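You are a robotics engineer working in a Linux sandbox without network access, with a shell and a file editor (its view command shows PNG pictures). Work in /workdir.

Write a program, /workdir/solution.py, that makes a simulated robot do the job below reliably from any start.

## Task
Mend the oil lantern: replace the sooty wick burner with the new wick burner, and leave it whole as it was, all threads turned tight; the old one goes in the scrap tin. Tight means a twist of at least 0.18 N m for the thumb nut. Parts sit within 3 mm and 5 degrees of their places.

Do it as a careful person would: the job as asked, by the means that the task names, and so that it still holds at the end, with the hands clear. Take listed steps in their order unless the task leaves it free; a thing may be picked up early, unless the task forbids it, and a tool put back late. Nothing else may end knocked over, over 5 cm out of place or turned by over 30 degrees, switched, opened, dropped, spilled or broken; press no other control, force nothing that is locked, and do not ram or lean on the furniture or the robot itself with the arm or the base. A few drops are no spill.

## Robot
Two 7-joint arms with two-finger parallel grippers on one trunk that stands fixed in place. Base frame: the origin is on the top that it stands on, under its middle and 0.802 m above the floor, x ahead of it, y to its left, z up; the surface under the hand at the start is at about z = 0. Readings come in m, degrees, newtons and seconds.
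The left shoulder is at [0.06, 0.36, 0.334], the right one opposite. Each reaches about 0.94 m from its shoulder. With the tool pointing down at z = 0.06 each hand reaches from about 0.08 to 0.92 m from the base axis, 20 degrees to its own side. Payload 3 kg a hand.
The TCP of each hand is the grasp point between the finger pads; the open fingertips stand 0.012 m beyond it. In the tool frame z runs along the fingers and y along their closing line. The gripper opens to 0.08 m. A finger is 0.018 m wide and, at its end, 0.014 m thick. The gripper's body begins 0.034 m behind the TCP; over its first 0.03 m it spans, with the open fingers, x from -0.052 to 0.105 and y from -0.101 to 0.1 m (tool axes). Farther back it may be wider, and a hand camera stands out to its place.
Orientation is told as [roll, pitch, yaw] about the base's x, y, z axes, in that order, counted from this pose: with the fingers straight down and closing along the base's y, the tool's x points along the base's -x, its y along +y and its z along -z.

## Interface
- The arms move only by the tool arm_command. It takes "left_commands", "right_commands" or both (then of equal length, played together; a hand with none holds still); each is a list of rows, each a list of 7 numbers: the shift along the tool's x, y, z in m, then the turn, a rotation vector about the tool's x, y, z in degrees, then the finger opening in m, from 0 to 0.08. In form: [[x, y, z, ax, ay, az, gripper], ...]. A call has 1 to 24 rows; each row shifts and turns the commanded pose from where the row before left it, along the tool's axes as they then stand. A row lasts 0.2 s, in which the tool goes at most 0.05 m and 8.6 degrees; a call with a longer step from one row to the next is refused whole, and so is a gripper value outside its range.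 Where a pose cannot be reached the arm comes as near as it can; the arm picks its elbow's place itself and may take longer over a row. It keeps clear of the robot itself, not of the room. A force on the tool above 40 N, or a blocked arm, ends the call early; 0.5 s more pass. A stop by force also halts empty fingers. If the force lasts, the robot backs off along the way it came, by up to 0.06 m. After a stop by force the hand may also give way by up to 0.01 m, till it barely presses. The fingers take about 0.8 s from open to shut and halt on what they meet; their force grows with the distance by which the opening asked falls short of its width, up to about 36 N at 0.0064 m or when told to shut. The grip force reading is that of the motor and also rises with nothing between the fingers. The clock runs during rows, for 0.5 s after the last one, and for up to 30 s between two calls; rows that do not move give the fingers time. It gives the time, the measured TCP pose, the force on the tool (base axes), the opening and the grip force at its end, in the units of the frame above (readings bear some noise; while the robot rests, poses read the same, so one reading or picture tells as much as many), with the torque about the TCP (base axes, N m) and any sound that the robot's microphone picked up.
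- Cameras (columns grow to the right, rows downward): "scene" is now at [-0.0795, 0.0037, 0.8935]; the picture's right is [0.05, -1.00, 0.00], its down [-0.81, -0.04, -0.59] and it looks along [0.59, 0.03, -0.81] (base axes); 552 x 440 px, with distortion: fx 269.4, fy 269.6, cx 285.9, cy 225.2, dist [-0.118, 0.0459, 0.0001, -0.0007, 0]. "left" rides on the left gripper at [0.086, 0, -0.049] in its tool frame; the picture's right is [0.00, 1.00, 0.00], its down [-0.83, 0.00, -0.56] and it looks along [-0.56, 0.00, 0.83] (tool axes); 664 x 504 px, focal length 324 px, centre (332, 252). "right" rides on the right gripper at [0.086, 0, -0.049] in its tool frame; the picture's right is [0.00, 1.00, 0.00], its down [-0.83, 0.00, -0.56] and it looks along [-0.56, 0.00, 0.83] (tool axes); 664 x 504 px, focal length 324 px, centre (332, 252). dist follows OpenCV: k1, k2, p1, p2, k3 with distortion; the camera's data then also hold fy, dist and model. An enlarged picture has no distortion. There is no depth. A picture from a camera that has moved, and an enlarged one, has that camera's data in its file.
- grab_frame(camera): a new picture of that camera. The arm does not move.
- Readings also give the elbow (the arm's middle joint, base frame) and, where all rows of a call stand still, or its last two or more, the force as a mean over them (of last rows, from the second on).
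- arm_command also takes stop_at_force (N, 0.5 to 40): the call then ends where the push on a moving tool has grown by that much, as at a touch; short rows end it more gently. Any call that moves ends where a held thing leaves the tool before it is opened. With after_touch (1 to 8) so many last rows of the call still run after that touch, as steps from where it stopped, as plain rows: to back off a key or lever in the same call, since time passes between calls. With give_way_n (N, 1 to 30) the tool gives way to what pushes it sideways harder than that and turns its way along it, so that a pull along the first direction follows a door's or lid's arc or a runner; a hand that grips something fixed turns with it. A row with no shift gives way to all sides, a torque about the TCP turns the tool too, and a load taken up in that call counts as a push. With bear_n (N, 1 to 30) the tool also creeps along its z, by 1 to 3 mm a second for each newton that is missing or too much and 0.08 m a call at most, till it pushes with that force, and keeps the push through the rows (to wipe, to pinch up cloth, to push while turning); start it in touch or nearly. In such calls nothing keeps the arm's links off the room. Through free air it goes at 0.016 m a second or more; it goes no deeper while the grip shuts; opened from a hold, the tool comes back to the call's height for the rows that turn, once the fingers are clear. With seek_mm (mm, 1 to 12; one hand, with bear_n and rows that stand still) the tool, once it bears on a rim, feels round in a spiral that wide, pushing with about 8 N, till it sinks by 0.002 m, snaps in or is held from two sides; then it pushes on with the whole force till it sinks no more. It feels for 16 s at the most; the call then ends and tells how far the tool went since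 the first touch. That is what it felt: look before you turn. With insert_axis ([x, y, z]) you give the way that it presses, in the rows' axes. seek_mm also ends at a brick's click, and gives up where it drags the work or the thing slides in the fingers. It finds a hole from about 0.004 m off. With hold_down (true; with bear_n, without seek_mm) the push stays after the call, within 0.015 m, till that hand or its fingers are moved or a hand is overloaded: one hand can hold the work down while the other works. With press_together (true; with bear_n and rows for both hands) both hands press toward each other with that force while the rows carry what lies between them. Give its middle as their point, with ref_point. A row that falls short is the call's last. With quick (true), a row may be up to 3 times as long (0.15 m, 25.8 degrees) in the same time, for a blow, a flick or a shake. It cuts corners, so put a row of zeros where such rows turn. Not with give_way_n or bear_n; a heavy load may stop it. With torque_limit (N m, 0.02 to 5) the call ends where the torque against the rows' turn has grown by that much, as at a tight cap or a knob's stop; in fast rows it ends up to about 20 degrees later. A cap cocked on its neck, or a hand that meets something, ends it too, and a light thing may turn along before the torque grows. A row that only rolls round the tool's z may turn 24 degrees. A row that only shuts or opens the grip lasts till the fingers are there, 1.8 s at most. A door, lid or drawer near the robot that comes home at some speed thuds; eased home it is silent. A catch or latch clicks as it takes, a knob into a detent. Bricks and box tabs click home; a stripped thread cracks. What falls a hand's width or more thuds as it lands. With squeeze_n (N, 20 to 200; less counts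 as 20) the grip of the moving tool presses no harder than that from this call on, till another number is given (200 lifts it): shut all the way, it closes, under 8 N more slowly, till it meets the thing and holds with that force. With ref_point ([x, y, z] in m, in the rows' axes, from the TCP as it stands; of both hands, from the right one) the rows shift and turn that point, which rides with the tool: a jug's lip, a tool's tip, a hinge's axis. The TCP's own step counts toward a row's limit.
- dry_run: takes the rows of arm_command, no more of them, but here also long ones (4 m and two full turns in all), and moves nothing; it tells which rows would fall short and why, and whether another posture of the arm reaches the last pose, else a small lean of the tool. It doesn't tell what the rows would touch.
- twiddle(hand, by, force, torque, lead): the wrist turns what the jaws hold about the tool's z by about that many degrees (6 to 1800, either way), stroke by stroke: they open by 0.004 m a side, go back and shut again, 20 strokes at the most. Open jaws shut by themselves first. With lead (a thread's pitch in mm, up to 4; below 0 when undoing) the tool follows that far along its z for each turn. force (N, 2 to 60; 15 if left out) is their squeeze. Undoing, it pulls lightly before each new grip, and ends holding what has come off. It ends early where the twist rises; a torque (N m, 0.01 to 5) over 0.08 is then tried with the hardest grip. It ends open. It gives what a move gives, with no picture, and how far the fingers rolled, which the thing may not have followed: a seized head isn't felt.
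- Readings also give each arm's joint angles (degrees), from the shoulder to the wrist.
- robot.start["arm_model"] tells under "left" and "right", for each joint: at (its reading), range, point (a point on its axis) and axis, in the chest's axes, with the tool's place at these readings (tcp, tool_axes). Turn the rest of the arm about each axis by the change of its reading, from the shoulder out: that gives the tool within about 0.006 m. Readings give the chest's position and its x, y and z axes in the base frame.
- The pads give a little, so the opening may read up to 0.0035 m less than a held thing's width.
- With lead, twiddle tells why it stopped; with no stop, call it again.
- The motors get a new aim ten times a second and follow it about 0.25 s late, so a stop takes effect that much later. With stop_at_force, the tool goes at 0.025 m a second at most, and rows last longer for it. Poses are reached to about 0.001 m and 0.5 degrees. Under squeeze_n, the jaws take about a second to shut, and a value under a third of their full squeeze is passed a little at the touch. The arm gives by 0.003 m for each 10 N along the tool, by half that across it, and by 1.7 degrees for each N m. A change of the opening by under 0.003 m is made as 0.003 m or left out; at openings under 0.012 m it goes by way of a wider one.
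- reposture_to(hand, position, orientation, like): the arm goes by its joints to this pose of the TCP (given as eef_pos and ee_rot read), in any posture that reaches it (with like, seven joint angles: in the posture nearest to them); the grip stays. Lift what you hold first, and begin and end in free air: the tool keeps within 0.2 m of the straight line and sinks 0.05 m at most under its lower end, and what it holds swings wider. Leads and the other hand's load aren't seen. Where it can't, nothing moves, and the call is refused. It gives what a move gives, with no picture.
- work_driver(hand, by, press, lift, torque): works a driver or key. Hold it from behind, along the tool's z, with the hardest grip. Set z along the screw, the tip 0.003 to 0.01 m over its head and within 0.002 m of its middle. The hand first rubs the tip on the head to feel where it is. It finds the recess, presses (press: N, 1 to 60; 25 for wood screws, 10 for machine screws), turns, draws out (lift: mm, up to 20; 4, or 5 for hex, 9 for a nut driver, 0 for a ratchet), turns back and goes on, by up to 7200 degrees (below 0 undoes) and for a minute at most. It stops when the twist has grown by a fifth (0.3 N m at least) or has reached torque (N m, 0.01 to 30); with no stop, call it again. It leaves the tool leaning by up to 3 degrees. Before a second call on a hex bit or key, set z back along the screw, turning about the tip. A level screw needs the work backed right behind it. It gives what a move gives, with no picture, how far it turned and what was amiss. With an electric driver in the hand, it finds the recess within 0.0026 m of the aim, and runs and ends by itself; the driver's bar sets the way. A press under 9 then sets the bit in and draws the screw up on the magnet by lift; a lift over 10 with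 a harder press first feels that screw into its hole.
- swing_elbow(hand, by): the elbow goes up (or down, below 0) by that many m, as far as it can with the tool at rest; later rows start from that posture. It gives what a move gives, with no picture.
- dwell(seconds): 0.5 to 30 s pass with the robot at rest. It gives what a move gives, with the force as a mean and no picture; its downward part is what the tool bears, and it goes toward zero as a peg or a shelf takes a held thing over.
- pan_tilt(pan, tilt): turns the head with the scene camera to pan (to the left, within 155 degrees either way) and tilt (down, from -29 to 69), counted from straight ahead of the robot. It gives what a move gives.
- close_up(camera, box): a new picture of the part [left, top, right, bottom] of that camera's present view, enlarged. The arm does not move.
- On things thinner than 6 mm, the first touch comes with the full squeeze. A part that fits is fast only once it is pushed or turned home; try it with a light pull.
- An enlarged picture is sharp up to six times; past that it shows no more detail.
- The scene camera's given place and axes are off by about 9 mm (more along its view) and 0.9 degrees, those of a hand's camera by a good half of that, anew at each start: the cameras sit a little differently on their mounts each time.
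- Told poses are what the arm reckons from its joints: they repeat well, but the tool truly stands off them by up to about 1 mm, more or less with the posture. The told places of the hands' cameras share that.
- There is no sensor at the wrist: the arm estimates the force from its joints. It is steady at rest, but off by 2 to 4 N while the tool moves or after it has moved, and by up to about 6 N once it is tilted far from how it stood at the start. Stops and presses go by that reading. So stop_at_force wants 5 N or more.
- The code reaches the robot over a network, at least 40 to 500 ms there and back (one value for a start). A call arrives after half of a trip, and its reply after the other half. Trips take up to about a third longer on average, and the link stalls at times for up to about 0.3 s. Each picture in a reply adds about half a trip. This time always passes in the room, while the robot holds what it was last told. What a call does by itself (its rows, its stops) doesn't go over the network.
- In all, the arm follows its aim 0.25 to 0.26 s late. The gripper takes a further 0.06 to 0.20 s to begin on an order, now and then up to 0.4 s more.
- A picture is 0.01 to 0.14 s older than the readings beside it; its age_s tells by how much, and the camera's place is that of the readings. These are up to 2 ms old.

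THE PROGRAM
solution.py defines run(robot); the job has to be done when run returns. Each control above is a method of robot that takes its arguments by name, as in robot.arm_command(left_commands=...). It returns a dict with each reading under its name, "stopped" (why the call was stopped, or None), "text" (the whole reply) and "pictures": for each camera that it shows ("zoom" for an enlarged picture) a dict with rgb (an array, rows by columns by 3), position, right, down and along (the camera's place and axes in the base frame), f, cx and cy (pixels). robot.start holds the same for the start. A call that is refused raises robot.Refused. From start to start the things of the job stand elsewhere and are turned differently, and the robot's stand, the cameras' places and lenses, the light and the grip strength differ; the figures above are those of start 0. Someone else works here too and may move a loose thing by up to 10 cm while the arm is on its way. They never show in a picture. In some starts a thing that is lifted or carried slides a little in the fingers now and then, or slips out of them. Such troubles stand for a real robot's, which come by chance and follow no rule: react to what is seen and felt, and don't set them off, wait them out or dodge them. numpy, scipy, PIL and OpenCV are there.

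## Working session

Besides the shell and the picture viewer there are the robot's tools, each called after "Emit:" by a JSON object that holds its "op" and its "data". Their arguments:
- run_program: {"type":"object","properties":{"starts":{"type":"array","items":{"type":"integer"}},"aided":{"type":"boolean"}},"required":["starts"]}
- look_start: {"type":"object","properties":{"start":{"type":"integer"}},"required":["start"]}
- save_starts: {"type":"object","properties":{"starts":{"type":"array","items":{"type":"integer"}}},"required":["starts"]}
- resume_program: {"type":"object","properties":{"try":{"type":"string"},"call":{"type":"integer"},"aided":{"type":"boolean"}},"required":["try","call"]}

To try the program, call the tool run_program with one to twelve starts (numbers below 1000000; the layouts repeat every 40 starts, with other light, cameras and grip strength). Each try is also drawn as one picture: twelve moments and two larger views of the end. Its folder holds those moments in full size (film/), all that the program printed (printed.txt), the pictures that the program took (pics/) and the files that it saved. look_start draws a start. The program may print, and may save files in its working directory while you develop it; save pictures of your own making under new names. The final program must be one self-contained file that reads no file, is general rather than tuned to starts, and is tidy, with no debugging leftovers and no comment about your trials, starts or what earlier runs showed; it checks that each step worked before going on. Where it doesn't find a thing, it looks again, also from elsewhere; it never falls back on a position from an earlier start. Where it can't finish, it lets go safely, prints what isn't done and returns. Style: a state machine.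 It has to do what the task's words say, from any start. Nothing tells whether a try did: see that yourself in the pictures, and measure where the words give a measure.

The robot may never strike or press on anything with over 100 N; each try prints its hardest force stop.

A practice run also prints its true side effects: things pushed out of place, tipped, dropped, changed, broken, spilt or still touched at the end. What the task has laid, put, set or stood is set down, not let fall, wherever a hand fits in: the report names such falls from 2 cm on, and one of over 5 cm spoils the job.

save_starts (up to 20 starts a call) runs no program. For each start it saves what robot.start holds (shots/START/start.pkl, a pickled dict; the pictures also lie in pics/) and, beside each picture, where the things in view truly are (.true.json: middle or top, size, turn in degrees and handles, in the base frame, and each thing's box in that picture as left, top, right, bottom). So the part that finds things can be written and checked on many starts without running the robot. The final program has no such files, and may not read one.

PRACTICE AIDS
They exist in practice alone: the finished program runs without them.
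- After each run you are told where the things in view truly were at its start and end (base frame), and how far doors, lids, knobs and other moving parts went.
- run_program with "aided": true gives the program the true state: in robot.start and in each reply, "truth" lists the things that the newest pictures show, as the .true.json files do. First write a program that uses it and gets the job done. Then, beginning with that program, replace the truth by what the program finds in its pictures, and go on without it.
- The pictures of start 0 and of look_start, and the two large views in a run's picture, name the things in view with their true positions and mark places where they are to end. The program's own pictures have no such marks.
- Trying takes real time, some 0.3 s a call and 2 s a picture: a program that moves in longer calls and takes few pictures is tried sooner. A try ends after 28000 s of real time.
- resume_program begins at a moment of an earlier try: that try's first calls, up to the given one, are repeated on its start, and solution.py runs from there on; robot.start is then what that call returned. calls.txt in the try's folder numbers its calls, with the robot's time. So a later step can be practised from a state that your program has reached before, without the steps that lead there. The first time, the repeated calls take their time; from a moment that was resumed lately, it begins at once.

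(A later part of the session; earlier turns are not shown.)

```bash
cd /workdir; ls; ls dev runs; sed -n 1,480p dev/core.py
```

```text
__pycache__
cues.py
dev
e1.py
e2.py
e3.py
lib0.py
mont.py
pics
runs
shots
solution.py
start0
summ.py
sv.py
v
dev:
core.py
dims.py
dims2.py
dims3.py
dims4.py
hook.py
mk.sh
mounts.pkl
ov.py
t_survey.py
util.py
vis0.py

runs:
002_start1
004_start2
005_start2
006_start2
007_start2
008_start2
009_start2
010_start4
011_start4
012_start4
013_start4
014_start4
015_start8
016_start8
017_start16
017_start2
017_start25
017_start26
017_start35
017_start37
017_start4
017_start9
018_start1
019_start1
020_start1
021_start1
"""Mend the oil lantern: take it apart, swap its wick burner, and put it together again.

The right arm does the work and its hand camera guides it: things are found by fitting the outlines
of their known shapes to the pictures. Lengths are in metres and angles in degrees. A pose is a 4 x 4
matrix; that of a thing lies at the middle of its foot, that of the hand is upright while the fingers
point down, with x the way the camera looks and y along the closing line.
"""
from collections import Counter, namedtuple
from enum import Enum, auto

import cv2
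import numpy as np
from numpy.linalg import inv, norm
from scipy.ndimage import gaussian_filter1d
from scipy.spatial.transform import Rotation


class Setback(Exception):
    """A step did not work, so the task in hand has to be taken up afresh."""


# ---------------------------------------------------------------------------------------- geometry

def rigid(shift=(0, 0, 0), turn=(0, 0, 0)):
    pose = np.eye(4)
    pose[:3, :3] = Rotation.from_rotvec(turn, degrees=True).as_matrix()
    pose[:3, 3] = shift
    return pose


def stance(position, yaw=0.0, pitch=0.0, roll=0.0):
    pose = rigid(position)
    pose[:3, :3] = Rotation.from_euler("xyz", (roll, pitch, yaw), degrees=True).as_matrix()
    return pose


def angles(pose):
    """Yaw, pitch and roll, with the yaw counted along the wrist's range of travel."""
    roll, pitch, yaw = Rotation.from_matrix(pose[:3, :3]).as_euler("xyz", degrees=True)
    return np.array([(yaw + 125) % 360 - 125, pitch, roll])


def yaw_of(pose):
    return angles(pose)[0]


def tilt_of(pose):
    return np.degrees(np.arccos(np.clip(pose[2, 2], -1, 1)))


def raised(pose, height):
    return rigid((0, 0, height)) @ pose


def carry(pose, points):
    return np.asarray(points) @ pose[:3, :3].T + pose[:3, 3]


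def unit(angle):
    return np.stack([np.cos(np.radians(angle)), np.sin(np.radians(angle))], -1)


def ticks(reach, step):
    return np.arange(-round(reach / step), round(reach / step) + 1) * step


def lattice(xs, ys, zs=(0.0,)):
    return np.stack(np.meshgrid(xs, ys, zs), -1).reshape(-1, 3)


# ------------------------------------------------------------------------------------------ shapes
# A shape is a list of convex parts. A part's cue names what sets it off from its surroundings
# ("-" for the lack of it, None for a part that only hides others); a flat mark is not solid.

Part = namedtuple("Part", "points cue solid")


def lathe(cue, *profile, x=0.0):
    ring = unit(np.arange(0, 360, 7.5))
    points = [np.c_[ring * radius + (x, 0), np.full(len(ring), z)] for radius, z in profile]
    return Part(np.vstack(points), cue, len(profile) > 1)


def block(cue, half_x, half_y, low, high, rounding=0.0):
    corners = lattice((rounding - half_x, half_x - rounding), (rounding - half_y, half_y - rounding), (low, high))
    if rounding:
        corners = np.vstack([corners + (*rounding * way, 0) for way in unit(np.arange(0, 360, 30))])
    return Part(corners, cue, True)


def placed(shape, pose, seen=True):
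    return [Part(carry(pose, part.points), part.cue if seen else None, part.solid) for part in shape]


LEVEL = 0.01  # top of the work board
POST_X, POST_TOP, STUD_TOP, PLATE_TOP, DECK = 0.052, 0.1405, 0.156, 0.1444, 0.04
BASE_RADIUS = 0.068
THREAD_LENGTH, THREAD_PITCH = 0.006, 0.001
TIN_FLOOR, TIN_RIM, TIN_RADIUS = 0.004, 0.03, 0.08
BOARD_HALF = np.array([0.185, 0.45])

BOARD = [block("grey", *BOARD_HALF, -0.001, 0.0)]
TIN = [block("red", 0.065, 0.05, 0.0, TIN_RIM, rounding=0.01)]
FRAME = [lathe("green", (0.0677, 0.028), (0.058, DECK)), lathe("-light", (0.0283, 0.0483))]
FRAME += [lathe("green", (0.00495, DECK), (0.00495, POST_TOP), x=x) for x in (-POST_X, POST_X)]
SOCKET = [lathe("light", (0.0151, 0.0503)), lathe("-light", (0.0112, 0.0503))]


def stud(foot, x):
    return lathe("-green", (0.00295, foot), (0.00295, STUD_TOP - 0.001), (0.002, STUD_TOP), x=x)


def burner(body, wick):
    return [lathe(body, (0.0104, 0.0), (0.0104, 0.01)),
            lathe(body, (0.0159, 0.0101), (0.0159, 0.0257), (0.005, 0.0336)),
            lathe(wick, (0.0042, 0.0336), (0.0042, 0.0455))]


# grip: height of the TCP over the foot; width: the opening while it is held; gap: the opening to take it
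Kind = namedtuple("Kind", "shape radius height grip width gap squeeze")

NUT = Kind([lathe("gold", (0.0055, 0.0), (0.0055, 0.004)), lathe("gold", (0.01258, 0.004), (0.01258, 0.0152)),
            lathe("light", (0.01258, 0.0152)), lathe("-light", (0.00325, 0.0152))],
           0.013, 0.015, 0.015, 0.0245, 0.036, 200)
HOOD = Kind([block("green", 0.06585, 0.02885, 0.0, 0.0039), lathe("green", (0.016, 0.004), (0.016, 0.03)),
             lathe("green", (0.0191, 0.0314), (0.0191, 0.0334), (0.012, 0.037), (0.004, 0.039))],
            0.072, 0.039, 0.0275, 0.037, 0.052, 200)
CHIMNEY = Kind([lathe("glass", (0.0271, 0.0), (0.0271, 0.1)), lathe("light", (0.0271, 0.1)),
                lathe("-light", (0.0245, 0.1))],
               0.028, 0.1, 0.091, 0.054, 0.08, 20)
NEW_BURNER = Kind(burner("gold", "-gold"), 0.016, 0.046, 0.0235, 0.0305, 0.048, 200)
OLD_BURNER = NEW_BURNER._replace(shape=burner("soot", "soot"))


# ------------------------------------------------------------------------------------------ vision

CUES = {
    "gold": lambda r, g, b, v: np.clip(np.minimum(1.5 * g - 0.5 * r - b, r - b) / v / 0.3, 0, 1),
    "green": lambda r, g, b, v: np.clip((g - np.maximum(r, b)) / v / 0.12, 0, 1),
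    "red": lambda r, g, b, v: np.clip((r - 2 * g + b) / v / 0.4, 0, 1),
    "grey": lambda r, g, b, v: np.clip(1.4 - (v - 0.08 - np.minimum(np.minimum(r, g), b)) / v / 0.25, 0, 1),
    "glass": lambda r, g, b, v: np.clip((2 * g - r - b) / v / 0.1, -0.3, 1),
    "soot": lambda r, g, b, v: np.clip((0.75 - v) / 0.3, 0, 1) * np.clip(1.5 - abs(2 * g - r - b) / v / 0.15, 0, 1),
    "light": lambda r, g, b, v: np.log(v) / 0.5,
}


def sample(image, pixels):
    pixels = pixels.astype(np.float32)
    return cv2.remap(image, pixels[..., 0], pixels[..., 1], cv2.INTER_LINEAR, borderMode=cv2.BORDER_REPLICATE)


def grey_of(picture):
    """The colour that the camera gives to the grey board."""
    colours = picture["rgb"][:2 * len(picture["rgb"]) // 3].reshape(-1, 3).astype(float)
    top = colours.max(1)
    plain = (top - colours.min(1) < 0.2 * top) & (top > np.median(top)) & (top < 252)
    return np.median(colours[plain] if plain.any() else colours, 0)


class Hull:
    """The outline of a convex part in a picture."""

    def __init__(self, pixels):
        self.order = cv2.convexHull(pixels.astype(np.float32), returnPoints=False).ravel()
        self.corners = pixels[self.order]
        sides = np.roll(self.corners, -1, 0) - self.corners
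        self.lengths = norm(sides, axis=1) + 1e-9
        self.normals = sides[:, ::-1] * (1, -1) / self.lengths[:, None]

    def covers(self, pixels):
        return (pixels @ self.normals.T - (self.corners * self.normals).sum(1)).max(1) < 2

    def spread(self, points):
        """Points of the part, evenly spread along this outline, with their normals in the picture."""
        ends = np.cumsum(self.lengths)
        count = int(np.clip(ends[-1] / 4, 12, 150))
        along = (np.arange(count) + 0.5) * ends[-1] / count
        side = np.searchsorted(ends, along)
        share = ((ends[side] - along) / self.lengths[side])[:, None]
        corners = points[self.order]
        return share * corners[side] + (1 - share) * np.roll(corners, -1, 0)[side], self.normals[side]


class View:
    """A picture with its camera. Screens are the outlines of things close in front of the lens."""

    def __init__(self, picture, mount, grey):
        self.told = rigid(picture["position"])
        axes = np.column_stack([picture[name] for name in ("right", "down", "along")])
        self.told[:3, :3] = Rotation.from_matrix(axes).as_matrix()
        self.camera = self.told @ mount
        self.focal = picture["f"]
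        self.centre = np.array([picture["cx"], picture["cy"]]) - 0.5
        self.rgb = (picture["rgb"] / grey).astype(np.float32)
        self.size = np.array(self.rgb.shape[1::-1])
        self.screens = []
        self.cues = {}

    def local(self, points):
        return (points - self.camera[:3, 3]) @ self.camera[:3, :3]

    def pixels(self, points):
        local = self.local(points)
        return self.centre + self.focal * local[..., :2] / np.maximum(local[..., 2:], 0.01)

    def screen(self, points):
        self.screens.append(Hull(self.pixels(points)))

    def shows(self, pixels):
        shown = ((pixels > 3) & (pixels < self.size - 4)).all(1)
        for hull in self.screens:
            shown &= ~hull.covers(pixels)
        return shown

    def cue(self, name, blur=0.7):
        if (name, blur) not in self.cues:
            if name.startswith("-"):
                image = -self.cue(name[1:], blur)
            elif blur > 0.7:
                image = cv2.GaussianBlur(self.cue(name), (0, 0), blur)
            else:
                r, g, b = cv2.split(cv2.GaussianBlur(self.rgb, (0, 0), blur))
                image = CUES[name](r, g, b, np.maximum(np.maximum(r, g), b) + 0.08)
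            self.cues[name, blur] = image
        return self.cues[name, blur]

    def outline(self, shape, pose):
        """Yields the cue, points and picture normals of each stretch of outline that should show."""
        hulls = [Hull(self.pixels(carry(pose, part.points))) for part in shape]
        for part, hull in zip(shape, hulls):
            if part.cue is None:
                continue
            points, normals = hull.spread(part.points)
            pixels = self.pixels(carry(pose, points))
            shown = self.shows(pixels)
            for other, other_hull in zip(shape, hulls):
                if other.solid and other is not part:
                    in_front = other.points[:, 2].max() > points[:, 2] + 1e-4
                    shown &= ~(other_hull.covers(pixels) & (in_front | (other.cue == part.cue)))
            if shown.any():
                yield part.cue, points[shown], normals[shown]

    def edges(self, cue, pixels, normals, span):
        """How far along each normal the best edge with that cue lies, and whether there is one."""
        steps = ticks(span + 3, 0.5)
        lines = pixels[:, None] + steps[:, None] * normals[:, None]
        level = sample(self.cue(cue), lines)
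        if cue == "glass":
            slope = -gaussian_filter1d(level, 3, axis=1, order=1)
        else:
            slope = norm(gaussian_filter1d(sample(self.rgb, lines), 1.4, axis=1, order=1), axis=2)
        before, here, after, offsets = slope[:, 4:-6], slope[:, 5:-5], slope[:, 6:-4], steps[5:-5]
        fall = level[:, :-10] - level[:, 10:]
        is_edge = (here >= before) & (here > after) & (fall > 0.25)
        score = is_edge * np.minimum(fall, 0.8) * np.sqrt(abs(here)) / (1 + (offsets / span) ** 2)
        best = np.arange(len(pixels)), score.argmax(1)
        bend = np.minimum(before[best] - 2 * here[best] + after[best], -1e-9)
        return offsets[best[1]] + 0.25 * np.clip((before[best] - after[best]) / bend, -1, 1), score[best] > 0

    def contrast(self, shape, pose, shifts, blur):
        """How well the shape stands out from the picture at each of these shifts of its pose, 0 to 1."""
        total, count = np.zeros(len(shifts)), 10
        for cue, points, normals in self.outline(shape, pose):
            pixels = self.pixels(carry(pose, points[::2]) + shifts[:, None])
            image, step = self.cue(cue, blur), 1.5 * blur * normals[::2]
            total += np.clip(2 * (sample(image, pixels - step) - sample(image, pixels + step)), 0, 1).sum(1)
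            count += len(step)
        return total / count


# Slack is how far a fit may shift and turn a pose along and about its own axes.
STANDING = (0.02, 0.02, 0, 0, 0, 0)
TURNING = (0.02, 0.02, 0, 0, 0, 10)
RISING = (0.02, 0.02, 0.02, 0, 0, 0)
FIXED = (0, 0, 0, 0, 0, 0)

Sighting = namedtuple("Sighting", "pose quality")


def fit(views, shape, pose, slack, spans=(8, 5, 3, 2), mount_slack=FIXED):
    """Fits the shape's outline to the edges in the views; the quality is the share of it that meets one.

    With mount_slack, the place of the camera on the hand is fitted too and the views are put right.
    """
    scale = np.r_[slack, mount_slack] * np.tile(np.repeat((1, np.pi / 180), 3), 2)
    gone = np.zeros(12)
    for span in spans:
        slopes, misses, count = [np.zeros((0, 12))], [np.zeros(0)], 10
        for view in views:
            for cue, points, normals in view.outline(shape, pose):
                world = carry(pose, points)
                offsets, seen = view.edges(cue, view.pixels(world), normals, span)
                local = view.local(world)
                depth = local[:, 2:]
                pull = view.focal / depth * np.c_[normals, -(normals * local[:, :2] / depth).sum(1)]
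                own = pull @ view.camera[:3, :3].T @ pose[:3, :3]
                slopes.append(np.c_[own, np.cross(points, own), -pull, -np.cross(local, pull)][seen] * scale)
                misses.append(offsets[seen])
                count += len(points)
        slopes, misses = np.vstack(slopes), np.concatenate(misses)
        step = np.zeros(12)
        for width in (span, span / 2, span / 4, span / 4):
            weighted = slopes.T / (1 + ((misses - slopes @ step) / width) ** 2) ** 2 / span
            step = np.linalg.solve(weighted @ slopes + np.eye(12), weighted @ misses - gone)
        gone += step
        change = step * scale
        pose = pose @ rigid(change[:3], np.degrees(change[3:6]))
        for view in views:
            view.camera = view.camera @ rigid(change[6:9], np.degrees(change[9:]))
    return Sighting(pose, np.sum(abs(misses - slopes @ step) < 1.2) / count)


def locate(views, shape, guesses, shifts, slack, blur=3):
    """Tries every guess at every shift, and fits the shape from the likeliest of them."""
    ranked = []
    for guess in guesses:
        scores = sum(view.contrast(shape, guess, shifts, blur) for view in views)
        ranked.append((scores.max(), rigid(shifts[scores.argmax()]) @ guess))
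    ranked.sort(key=lambda entry: -entry[0])
    spans = (4 * blur, 2 * blur, 4, 3, 2)
    return max((fit(views, shape, pose, slack, spans) for _, pose in ranked[:4]), key=lambda seen: seen.quality)


def search(views, shape, places, yaws=None, blur=3):
    """Seeks an upright shape within 0.05 m of any of these places."""
    guesses = [stance(place, yaw) for place in places for yaw in ((0,) if yaws is None else yaws)]
    offsets = ticks(0.05, blur / 700)
    return locate(views, shape, guesses, lattice(offsets, offsets), STANDING if yaws is None else TURNING, blur)


# --------------------------------------------------------------------------------------------- arm

TOOL_AXES = np.array([-1, 1, -1])
FULLY_OPEN = 0.08


class Hand:
    """Moves one hand, and keeps count of the pose that it was last told to take (its aim)."""

    def __init__(self, robot, side):
        self.robot, self.side, self.reply = robot, side, robot.start
        self.aim = self.pose
        self.gap = FULLY_OPEN
        self.rows = []

    def reading(self, name):
        return np.array(self.reply[f"{self.side}_{name}"])

    @property
    def pose(self):
        return stance(self.reading("eef_pos"), *self.reading("ee_rot")[::-1])

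    def row(self, shift=(0, 0, 0), turn=(0, 0, 0)):
        shift, turn = np.round(shift, 4), np.round(turn, 2)
        self.rows.append([*map(float, shift * TOOL_AXES), *map(float, turn * TOOL_AXES), self.gap])
        self.aim = self.aim @ rigid(shift, turn)

    def row_to(self, pose):
        step = inv(self.aim) @ pose
        self.row(step[:3, 3], Rotation.from_matrix(step[:3, :3]).as_rotvec(degrees=True))

    def send(self, **options):
        """Plays the rows that were lined up; tells whether the call was stopped."""
        rows, self.rows = self.rows, []
        self.reply = self.robot.arm_command(**{f"{self.side}_commands": rows}, **options)
        stopped = self.reply["stopped"]
        if stopped and "rows line" in stopped:
            self.aim[2, 3] = self.pose[2, 3]
        if (stopped and "rows line" not in stopped) or norm((self.aim - self.pose)[:3, 3]) > 0.0025:
            self.aim = self.pose
        return bool(stopped)

    def move(self, target, pace=0.04, **options):
        """Goes straight to the target, easing in and out; tells whether it was stopped on the way."""
        for _ in range(4):
            start = np.r_[self.aim[:3, 3], angles(self.aim)]
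            way = np.r_[target[:3, 3], angles(target)] - start
            count = max(norm(way[:3]) / pace, norm(way[3:]) / 7.5)
            part = 1 / max(np.ceil(count / 20), 1)
            shares = np.r_[1, 2, np.full(int(count * part), 3), 2, 1] if count > 0.5 else np.ones(1)
            for share in np.cumsum(shares)[:23] / shares[:23].sum():
                point = start + share * part * way
                self.row_to(stance(point[:3], *point[3:]))
            self.row()
            if self.send(**options):
                return True
            if norm((self.aim - target)[:3, 3]) < 0.0005 and part == 1:
                return False
        raise Setback("the hand does not get to where it should")

    def grip(self, gap, **options):
        self.gap = gap
        self.row()
        self.row()
        self.send(**options)
        return float(self.reading("width"))

    def roll(self, angle, step=22.5, **options):
        count = int(np.ceil(abs(angle) / step - 1e-6))
        for _ in range(count):
            self.row(turn=(0, 0, angle / count))
        self.row()
        return self.send(**options)


def hand_points(gap):
    """Points on the underside of the hand, in its own frame."""
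    fingers = lattice((-0.009, 0.009), np.outer((-1, 1), (gap / 2, gap / 2 + 0.02)).ravel(), (-0.012,))
    body = lattice((-0.032, 0, 0.032), ticks(0.104, 0.013), (0.034,))
    spine = lattice(np.arange(-0.11, 0.053, 0.0135), (-0.016, 0.016), (0.034,))
    return np.vstack([fingers, body, spine])


def finger_faces(gap):
    """The sides of the two fingers that face the camera, in the hand's frame."""
    face = np.array([(0, -0.012), (0.014, -0.012), (0.07, 0.04), (0.03, 0.04), (0, 0.012)]) + (gap / 2, 0)
    return [np.c_[np.full(len(face), -0.009), face * (side, 1)] for side in (-1, 1)]


# --------------------------------------------------------------------------------------------- job

class State(Enum):
    SURVEY = auto()
    CALIBRATE = auto()
    TAKE_STOCK = auto()
    NEXT_TASK = auto()
    UNSCREW = auto()
    TAKE_OFF = auto()
    PICK_UP = auto()
    PARK = auto()
    SCRAP = auto()
    FIT = auto()
    SCREW_DOWN = auto()
    INSPECT = auto()
    GIVE_UP = auto()
    DONE = auto()


class Thing:
    """A part of the lantern. Its seat is its place there; pose is where it was last seen when loose."""

    def __init__(self, name, kind, seat, fitted=True):
        self.name, self.kind, self.seat, self.fitted = name, kind, rigid(seat), fitted
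        self.pose = None
        self.spot = None
        self.rise = 0.0


Task = namedtuple("Task", "thing goal")
Obstacle = namedtuple("Obstacle", "xy radius top")

SURVEY_PLACES = [(0.47, -0.33, 0.42), (0.47, -0.15, 0.42), (0.47, 0.03, 0.42)]
IDLE_PLACE = (0.42, 0.47, 0.42)
REACH = 0.79  # from the shoulder, with the fingers straight down
STROKE = 90
MAX_SETBACKS = 6


class Job:
    def __init__(self, robot):
        self.robot = robot
        self.hand = Hand(robot, "right")
        self.shoulder = np.add(robot.start["chest position"], robot.start["arm_model"]["right"]["point"][0])[:2]
        self.mount, self.grey = np.eye(4), np.full(3, 180.0)
        self.lens = inv(self.hand.pose) @ View(robot.start["pictures"]["right"], self.mount, self.grey).told
        self.board = self.lantern = self.tin = None
        self.overview = []
        self.clutter = np.zeros((0, 2))
        self.held, self.grasp = None, None

        self.nuts = [Thing(f"{which} thumb nut", NUT, (x, 0, PLATE_TOP))
                     for which, x in (("first", -POST_X), ("second", POST_X))]
        self.hood = Thing("hood", HOOD, (0, 0, POST_TOP))
        self.chimney = Thing("chimney", CHIMNEY, (0, 0, DECK))
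        self.old = Thing("sooty burner", OLD_BURNER, (0, 0, DECK))
        self.new = Thing("new burner", NEW_BURNER, (0, 0, DECK), fitted=False)
        self.things = [*self.nuts, self.hood, self.chimney, self.old, self.new]
        self.tasks = [Task(thing, State.PARK) for thing in (*self.nuts, self.hood, self.chimney)]
        self.tasks += [Task(self.old, State.SCRAP)]
```

```bash
cd /workdir; sed -n 480,960p dev/core.py
```

```text
        self.tasks += [Task(self.old, State.SCRAP)]
        self.tasks += [Task(thing, State.FIT) for thing in (self.new, self.chimney, self.hood, *self.nuts)]

    def run(self):
        state, setbacks = State.SURVEY, Counter()
        while state is not State.DONE:
            try:
                state = getattr(self, state.name.lower())()
            except (Setback, self.robot.Refused) as trouble:
                print(f"{state.name}: {trouble}")
                self.hand.rows = []
                setbacks[len(self.tasks)] += 1
                if state is State.GIVE_UP:
                    state = State.DONE
                elif setbacks[len(self.tasks)] > MAX_SETBACKS:
                    state = State.GIVE_UP
                else:
                    state = State.SURVEY if self.new.pose is None else State.NEXT_TASK

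    # ---- looking

    def look(self):
        view = View(self.robot.grab_frame(camera="right")["pictures"]["right"], self.mount, self.grey)
        for face in finger_faces(float(self.hand.reading("width"))):
            view.screen(carry(view.told @ inv(self.lens), face))
        return view

    def look_over_table(self):
        views = []
        for place in sorted(SURVEY_PLACES, key=lambda place: norm(place - self.hand.aim[:3, 3])):
            self.travel(stance(place))
            views.append(self.look())
        return views

    def all_over_board(self):
        return carry(self.board, lattice(ticks(0.15, 0.1), ticks(0.4, 0.1)))

    def lantern_shape(self):
        shape = FRAME + ([] if self.old.fitted or self.new.fitted else SOCKET)
        for nut in self.nuts:
            if not nut.fitted:
                shape.append(stud(PLATE_TOP if self.hood.fitted else POST_TOP, nut.seat[0, 3]))
        for thing in self.things:
            if thing.fitted:
                shape += placed(thing.kind.shape, raised(thing.seat, thing.rise), thing not in (self.old, self.chimney))
        return shape

    def see_lantern(self, view):
        """Brings the lantern's pose up to date; tells how far it was off."""
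        shape, before = self.lantern_shape(), self.lantern
        offsets = ticks(0.006, 0.002)
        guesses = [before @ stance((0, 0, 0), turn) for turn in (-4, 0, 4)]
        seen = fit([view], shape, before, TURNING, spans=(4, 3, 2))
        if seen.quality < 0.6:
            other = locate([view], shape, guesses, lattice(offsets, offsets), TURNING, blur=2)
            seen = max(seen, other, key=lambda sighting: sighting.quality)
        if seen.quality < 0.4:
            self.lantern_lost = True
            raise Setback("the lantern is not where it was")
        self.lantern = seen.pose
        return norm((seen.pose - before)[:2, 3])

    def see_held(self, view):
        """Measures how the held thing sits in the fingers, then screens it off in the view."""
        thing, hand = self.held, view.told @ inv(self.lens)
        guesses = [hand @ stance((0, 0, 0), pitch=pitch) @ self.grasp for pitch in (-6, -3, 0, 3, 6)]
        shifts = lattice(ticks(0.006, 0.001), (0,), ticks(0.009, 0.001)) @ hand[:3, :3].T
        slack = (0.001, 0.005, 0.005, 3, 1, 3) if thing is self.hood else (0.005, 0.001, 0.005, 0.3, 2, 0)
        screens, view.screens = view.screens, view.screens[:2]
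        seen = locate([view], thing.kind.shape, guesses, shifts, slack, blur=2)
        if seen.quality < 0.3:
            raise Setback(f"cannot make out the {thing.name} in the fingers")
        self.grasp = inv(hand) @ seen.pose
        for part in thing.kind.shape:
            view.screen(carry(seen.pose, part.points))

    def find(self, thing):
        """Looks for a loose thing, first around its last place and then all over the board."""
        yaws = None if thing is not self.hood else yaw_of(thing.pose) + ticks(90, 10)
        place = np.r_[thing.pose[:2, 3], LEVEL]
        self.travel(self.leaning((*place[:2], self.travel_height()), self.best_yaw(place, thing)))
        view = self.look()
        seen = search([view], thing.kind.shape, [place], yaws)
        if seen.quality < 0.45:
            seen = search([view], thing.kind.shape, place + lattice(ticks(0.1, 0.1), ticks(0.1, 0.1)), yaws)
        if seen.quality < 0.45:
            seen = search(self.look_over_table(), thing.kind.shape, self.all_over_board(), yaws)
        if seen.quality < 0.35:
            raise Setback(f"cannot find the {thing.name}")
        thing.pose = seen.pose

    # ---- room to move

    def obstacles(self, but=None):
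        found = [Obstacle(self.lantern[:2, 3], BASE_RADIUS, LEVEL + DECK)]
        for x in (-POST_X, POST_X):
            found.append(Obstacle(carry(self.lantern, (x, 0, 0))[:2], 0.006, LEVEL + STUD_TOP))
        for thing in self.things:
            pose = self.lantern @ thing.seat if thing.fitted else thing.pose
            if thing not in (but, self.held) and pose is not None:
                found.append(Obstacle(pose[:2, 3], thing.kind.radius, pose[2, 3] + thing.kind.height))
        if but is not self.old:
            found.append(Obstacle(self.tin[:2, 3], TIN_RADIUS, LEVEL + TIN_RIM))
        return found

    def clearance(self, pose, thing):
        """The room that the open hand has at this pose. Whatever stands behind the board counts as a slope."""
        points = carry(pose, hand_points(thing.kind.gap))
        room = (carry(inv(self.board), points)[:, 0] + BOARD_HALF[0] + 0.5 * points[:, 2]).min()
        for xy, radius, top in self.obstacles(but=thing):
            room = min(room, np.maximum(norm(points[:, :2] - xy, axis=1) - radius, 10 * (points[:, 2] - top)).min())
        return room

    def bearing(self, place):
        return np.degrees(np.arctan2(*(place[:2] - self.shoulder)[::-1]))

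    def best_yaw(self, foot, thing, yaws=None, sweep=0):
        """Of these yaws and their opposites, the one that suits the wrist and leaves the hand most room."""
        bearing = self.bearing(foot)
        yaws = bearing + ticks(90, 10) if yaws is None else np.add.outer(yaws, (-360, -180, 0, 180, 360)).ravel()
        yaws = [yaw for yaw in yaws if max(bearing - 105, -115) + sweep <= yaw <= min(bearing + 195, 225) - sweep]
        place = np.add(foot, (0, 0, thing.kind.grip))
        return max(yaws, key=lambda yaw: min(self.clearance(stance(place, yaw), thing), 0.025)
                   - 2e-5 * abs(yaw - bearing))

    def leaning(self, place, yaw):
        """A pose of the hand, with the fingers leaning outward where it cannot get there upright."""
        away = place[:2] - self.shoulder
        lean = np.clip((norm(away) - REACH) * 250, 0, 25)
        return rigid(place, lean * np.r_[away[1], -away[0], 0] / norm(away)) @ stance((0, 0, 0), yaw)

    def free_spot(self, thing):
        """A place on the board for this thing, with room for the hand there and at its neighbours."""
        cells = carry(self.board, lattice(np.arange(0.09 - BOARD_HALF[0], BOARD_HALF[0] - 0.05, 0.01), ticks(0.4, 0.01)))
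        xy, own = cells[:, :2], thing.kind
        taken = [Obstacle(self.lantern[:2, 3], BASE_RADIUS, LEVEL + STUD_TOP),
                 Obstacle(self.tin[:2, 3], TIN_RADIUS, LEVEL + TIN_RIM)]
        for other in self.things:
            place = other.spot if other.fitted or other.pose is None else other.pose[:3, 3]
            if other is not thing and place is not None:
                taken.append(Obstacle(place[:2], other.kind.radius, LEVEL + other.kind.height))
        room = np.minimum(REACH - 0.02 - norm(xy - self.shoulder, axis=1),
                          (BOARD_HALF - abs(carry(inv(self.board), cells)[:, :2])).min(1) - own.radius - 0.025)
        for other, radius, top in taken:
            apart = max(radius + own.radius + 0.04, (0.12 + radius) * (top > 0.06), (0.12 + own.radius) * (own.height > 0.05))
            room = np.minimum(room, norm(xy - other, axis=1) - apart)
        if len(self.clutter):
            room = np.minimum(room, norm(xy[:, None] - self.clutter, axis=2).min(1) - own.radius - 0.03)
        return cells[np.argmax(np.minimum(room, 0.005) - 0.02 * norm(xy - self.lantern[:2, 3], axis=1))]

    # ---- moving

    def travel_height(self):
        hang = -self.grasp[2, 3] if self.held else 0.012
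        return LEVEL + (POST_TOP + HOOD.height if self.hood.fitted else STUD_TOP) + 0.025 + hang

    def go(self, target, pace=0.04, **options):
        stopped = self.hand.move(target, min(pace, 0.02) if self.held else pace, **options)
        self.check_grip()
        if stopped:
            raise Setback("the hand was stopped on its way")

    def travel(self, target):
        """Goes up, across over the top of the lantern, and down to the target."""
        height = self.travel_height()
        if self.hand.aim[2, 3] < height - 0.002:
            self.go(raised(self.hand.aim, height - self.hand.aim[2, 3]))
        self.go(raised(target, max(height - target[2, 3], 0)))
        if target[2, 3] < height:
            self.go(target)

    def check_grip(self):
        if self.held and abs(self.hand.reading("width") - self.held.kind.width) > 0.006:
            thing, self.held = self.held, None
            thing.pose = self.hand.pose @ self.grasp
            raise Setback(f"the {thing.name} slipped out of the fingers")

    def close_on(self, thing, pose, target):
        """Lowers the open hand round the thing at this pose and takes hold of it."""
        self.go(target, 0.005, stop_at_force=8)
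        if abs(self.hand.grip(0.0, squeeze_n=thing.kind.squeeze) - thing.kind.width) > 0.004:
            self.hand.grip(thing.kind.gap)
            raise Setback(f"the fingers did not close on the {thing.name}")
        self.now_holding(thing, pose)

    def now_holding(self, thing, pose):
        if thing is not self.hood:
            pose = stance(pose[:3, 3], yaw_of(self.hand.pose))
        self.held, self.grasp = thing, inv(self.hand.pose) @ pose
        thing.fitted = False

    def lift(self):
        self.go(raised(self.hand.aim, 0.02), 0.002, stop_at_force=12)
        self.go(raised(self.hand.aim, self.travel_height() - self.hand.aim[2, 3]), 0.01)

    def lower(self, target):
        """Lowers the held thing till it bears; tells how far above the target that was."""
        for _ in range(3):
            self.hand.move(raised(target, -0.003), 0.0015, stop_at_force=5)
            self.check_grip()
            short = self.hand.pose[2, 3] - target[2, 3]
            if short < 0.002 or self.hand.reading("ft_force")[2] > 3:
                break
        return short

    def let_go(self):
        thing, self.held = self.held, None
        self.hand.grip(thing.kind.gap)
        self.go(raised(self.hand.aim, thing.kind.height - thing.kind.grip + 0.03), 0.01)

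    def holding_at(self, pose, yaw):
        """The pose of the hand, at about this yaw, that brings the held thing to that upright pose."""
        return stance(pose[:3, 3], yaw + yaw_of(self.grasp)) @ inv(self.grasp)

    def seat_of(self, thing):
        return self.lantern @ raised(thing.seat, thing.rise)

    def seat_yaw(self, thing):
        """The yaw at which the hand gets at a thing on the lantern, past the posts and the knob."""
        turns = (90,) if thing is self.hood else (0,) if thing.kind is NUT else (-35, 35)
        return self.best_yaw(self.seat_of(thing)[:3, 3], thing, yaw_of(self.lantern) + np.array(turns),
                             sweep=STROKE / 2 * (thing.kind is NUT))

    def hover_at_seat(self, thing, turn=0):
        """Brings the hand over a thing's seat and checks where the lantern is; gives the yaw to work at."""
        for _ in range(3):
            yaw = self.seat_yaw(thing) + turn
            self.travel(stance((*self.seat_of(thing)[:2, 3], self.travel_height()), yaw))
            view = self.look()
            if self.held:
                self.see_held(view)
            if self.see_lantern(view) < 0.004:
                return self.seat_yaw(thing) + turn
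        raise Setback("the lantern does not keep still")

    # ---- states

    def survey(self):
        Hand(self.robot, "left").move(stance(IDLE_PLACE))
        self.travel(stance(SURVEY_PLACES[0]))
        self.grey = grey_of(self.robot.grab_frame(camera="right")["pictures"]["right"])
        self.overview = self.look_over_table()
        guesses = [stance((x, y, LEVEL), yaw) for x in (0.52, 0.62, 0.72) for y in ticks(0.2, 0.1) - 0.15 for yaw in ticks(12, 3)]
        board = locate(self.overview, BOARD, guesses, lattice(ticks(0.05, 0.01), ticks(0.05, 0.01)), TURNING, blur=5)
        self.board = board.pose
        lantern = search(self.overview[1:2], self.lantern_shape(), self.all_over_board(), np.arange(-20, 160, 15), blur=5)
        if board.quality < 0.1 or lantern.quality < 0.3:
            raise Setback("cannot find the lantern on the board")
        self.lantern = lantern.pose
        return State.CALIBRATE

    def calibrate(self):
        """Finds where the camera really sits on the hand, from views of the lantern all round."""
        views = []
        for yaw, aside, height in ((-20, 0.06, 0.29), (40, -0.06, 0.29), (110, 0.06, 0.27), (190, -0.05, 0.27),
                                   (160, 0, 0.23), (85, 0, 0.23), (10, 0, 0.23)):
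            self.travel(stance((*self.lantern[:2, 3] + aside * unit(yaw + 90), height), yaw))
            views.append(self.look())
            if len(views) == 1:
                self.lantern = search(views, self.lantern_shape(), [self.lantern[:3, 3]], yaw_of(self.lantern) + ticks(10, 5)).pose
        seen = fit(views, self.lantern_shape(), self.lantern, TURNING, (30, 30, 20, 15, 10, 6, 4, 3, 2, 2), (0.01,) * 3 + (1,) * 3)
        if seen.quality < 0.5:
            raise Setback("the views of the lantern do not agree")
        self.lantern, self.mount = seen.pose, inv(views[0].told) @ views[0].camera
        return State.TAKE_STOCK

    def take_stock(self):
        views = self.overview
        for view in views:
            view.camera = view.told @ self.mount
        self.board = fit(views, BOARD, self.board, TURNING, (12, 8, 4, 2)).pose
        cells = carry(self.board, lattice(ticks(BOARD_HALF[0] - 0.015, 0.005), ticks(BOARD_HALF[1] - 0.015, 0.005)))
        bare = np.zeros(len(cells), bool)
        for view in views:
            pixels = view.pixels(cells)
            bare |= view.shows(pixels) & (sample(view.cue("grey"), pixels[:, None])[:, 0] > 0.7)
            for part in self.lantern_shape():
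                view.screen(carry(self.lantern, part.points))
        tin = search(views, TIN, self.all_over_board(), np.arange(0, 180, 15), blur=5)
        new = search(views, NEW_BURNER.shape, self.all_over_board())
        if tin.quality < 0.3 or new.quality < 0.3:
            raise Setback("cannot find the scrap tin and the new burner")
        self.tin, self.new.pose, self.clutter = tin.pose, new.pose, cells[~bare, :2]
        for thing in (self.chimney, self.hood, *self.nuts):
            thing.spot = self.free_spot(thing)
        return State.NEXT_TASK

    def next_task(self):
        if not self.tasks:
            return State.INSPECT
        thing, goal = self.tasks[0]
        if self.held:
            return goal
        if not thing.fitted:
            return State.PICK_UP
        if thing.kind is NUT:
            return State.SCREW_DOWN if goal is State.FIT else State.UNSCREW
        return State.TAKE_OFF

    def centre_on(self, nut, turn):
        """Measures the nut on its stud and brings the open fingers round it, at this turn from the line of the posts."""
        for _ in range(3):
            view = self.look()
            self.see_lantern(view)
            seen = fit([view], NUT.shape, self.seat_of(nut), RISING, (10, 6, 3, 2))
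            if seen.quality < 0.4:
                raise Setback(f"cannot make out the {nut.name} on its stud")
            nut.rise = seen.pose[2, 3] - (self.lantern @ nut.seat)[2, 3]
            target = stance(seen.pose[:3, 3] + (0, 0, NUT.grip), self.seat_yaw(nut) + turn)
            far = self.hand.aim[2, 3] - target[2, 3] > 0.01
            self.go(target, 0.005, **({"stop_at_force": 8} if far else {}))
            if not far:
                return seen.pose

    def stroke(self, nut, angle, **options):
        if abs(self.hand.grip(0.0, squeeze_n=NUT.squeeze) - NUT.width) > 0.004:
            raise Setback(f"the fingers did not close on the {nut.name}")
        return self.hand.roll(angle, **options)

    def unscrew(self):
        nut = self.tasks[0].thing
        self.hand.grip(NUT.gap)
        self.hover_at_seat(nut, -STROKE / 2)
        spare = 0
        for _ in range(40):
            pose = self.centre_on(nut, -STROKE / 2)
            self.stroke(nut, STROKE)
            spare += nut.rise > THREAD_LENGTH - 0.0007
            if spare > 4:
                self.now_holding(nut, pose)
                self.lift()
                return State.PARK
            self.hand.grip(NUT.gap)
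            self.hand.roll(-STROKE)
        raise Setback(f"the {nut.name} does not come loose")

    def take_off(self):
        thing, goal = self.tasks[0]
        self.hand.grip(thing.kind.gap)
        yaw = self.hover_at_seat(thing)
        seat = self.seat_of(thing)
        self.close_on(thing, seat, stance(seat[:3, 3] + (0, 0, thing.kind.grip), yaw))
        self.lift()
        return goal

    def pick_up(self):
        thing, goal = self.tasks[0]
        kind = thing.kind
        self.travel(raised(self.hand.aim, max(self.travel_height() - self.hand.aim[2, 3], 0)))
        self.hand.grip(kind.gap)
        self.find(thing)
        across = [yaw_of(thing.pose) + 90] if thing is self.hood else None
        yaw = self.best_yaw(thing.pose[:3, 3], thing, across)
        self.travel(self.leaning(thing.pose[:3, 3] + (0, 0, kind.height + 0.035), yaw))
        seen = fit([self.look()], kind.shape, thing.pose, TURNING if across else STANDING, (12, 8, 5, 3, 2))
        if seen.quality < 0.35:
            raise Setback(f"the {thing.name} is not where it was")
        thing.pose = seen.pose
        self.close_on(thing, thing.pose, self.leaning(thing.pose[:3, 3] + (0, 0, kind.grip), yaw))
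        self.lift()
        return goal

    def set_down(self, place, yaw):
        thing = self.held
        self.go(raised(self.holding_at(rigid(place), yaw), 0.03))
        self.see_held(self.look())
        target = self.holding_at(rigid(place), yaw)
        self.go(raised(target, 0.008), 0.005, stop_at_force=8)
        if self.lower(target) > 0.004:
            raise Setback(f"something is in the way of the {thing.name}")
        thing.pose = stance(place, yaw_of(self.hand.pose @ self.grasp))
        self.let_go()

    def park(self):
        thing = self.held
        yaw = self.best_yaw(thing.spot, thing)
        self.travel(stance((*thing.spot[:2], self.travel_height()), yaw))
        self.set_down(thing.spot, yaw)
        self.tasks.pop(0)
        return State.NEXT_TASK

    def scrap(self):
        yaw = self.best_yaw(self.tin[:3, 3], self.old, [yaw_of(self.tin) + 90])
        self.travel(self.leaning((*self.tin[:2, 3], self.travel_height()), yaw))
        view = self.look()
        self.see_held(view)
        seen = search([view], TIN, self.tin[:3, 3] + lattice(ticks(0.1, 0.1), ticks(0.1, 0.1)), np.arange(0, 180, 15), blur=5)
        if seen.quality < 0.3:
            raise Setback("cannot find the scrap tin")
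        self.tin = seen.pose
        yaw = self.best_yaw(self.tin[:3, 3], self.old, [yaw_of(self.tin) + 90])
        floor = self.tin[:3, 3] + (0, 0, TIN_FLOOR)
        target = self.leaning(floor - (0, 0, self.grasp[2, 3]), yaw)
        self.travel(raised(target, 0.035))
        self.go(raised(target, 0.012), 0.005, stop_at_force=8)
        if self.lower(target) > 0.008:
            raise Setback("something is in the way of the sooty burner")
        self.old.pose = stance(floor)
        self.let_go()
        self.tasks.pop(0)
        return State.NEXT_TASK

    def fit(self):
        thing = self.held
        is_nut = thing.kind is NUT
        thing.rise = THREAD_LENGTH * is_nut
        turn = STROKE / 2 * is_nut
        self.hover_at_seat(thing, turn)
        lead_in = {self.new: 0.01, self.chimney: 0.008, self.hood: STUD_TOP - POST_TOP}.get(thing, 0.0056)
        for _ in range(4):
            target = self.holding_at(self.seat_of(thing), self.seat_yaw(thing) + turn)
            self.go(raised(target, lead_in + 0.012), 0.005, stop_at_force=8)
            view = self.look()
            self.see_held(view)
            self.see_lantern(view)
            target = self.holding_at(self.seat_of(thing), self.seat_yaw(thing) + turn)
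            self.go(raised(target, lead_in + 0.003), 0.003)
            if self.lower(target) < 0.003:
                break
        else:
            raise Setback(f"the {thing.name} does not go into its place")
        thing.fitted = True
        if is_nut:
            self.held = None
            self.hand.roll(-STROKE)
            self.hand.grip(NUT.gap)
            self.hand.roll(STROKE)
            return State.SCREW_DOWN
        self.let_go()
        self.tasks.pop(0)
        return State.NEXT_TASK

    def screw_down(self):
        nut = self.tasks[0].thing
        if norm(self.hand.aim[:3, 3] - self.seat_of(nut)[:3, 3]) > 0.025:
            self.hand.grip(NUT.gap)
            self.hover_at_seat(nut, STROKE / 2)
        for _ in range(45):
            self.centre_on(nut, STROKE / 2)
            near = nut.rise < 0.0012
            start = yaw_of(self.hand.pose)
            stopped = self.stroke(nut, -STROKE, step=5 if near else 22.5, torque_limit=0.25)
            if stopped and near:
                self.robot.dwell(seconds=1)
                self.hand.roll(-8, step=2)
                self.hand.grip(NUT.gap)
                self.go(raised(self.hand.aim, 0.04), 0.01)
                nut.rise = 0.0
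                self.tasks.pop(0)
                return State.NEXT_TASK
            self.hand.grip(NUT.gap)
            self.hand.roll(start - yaw_of(self.hand.aim))
        raise Setback(f"the {nut.name} does not tighten")

    def inspect(self):
        self.travel(stance((*self.lantern[:2, 3], 0.27), yaw_of(self.lantern) - 90))
        self.see_lantern(self.look())
        self.travel(stance(SURVEY_PLACES[0]))
        print("The lantern is mended.")
        return State.DONE

    def give_up(self):
        for thing, goal in self.tasks:
            print(f"Not done: {goal.name.lower()} the {thing.name}.")
        return State.DONE


def run(robot):
    Job(robot).run()
```

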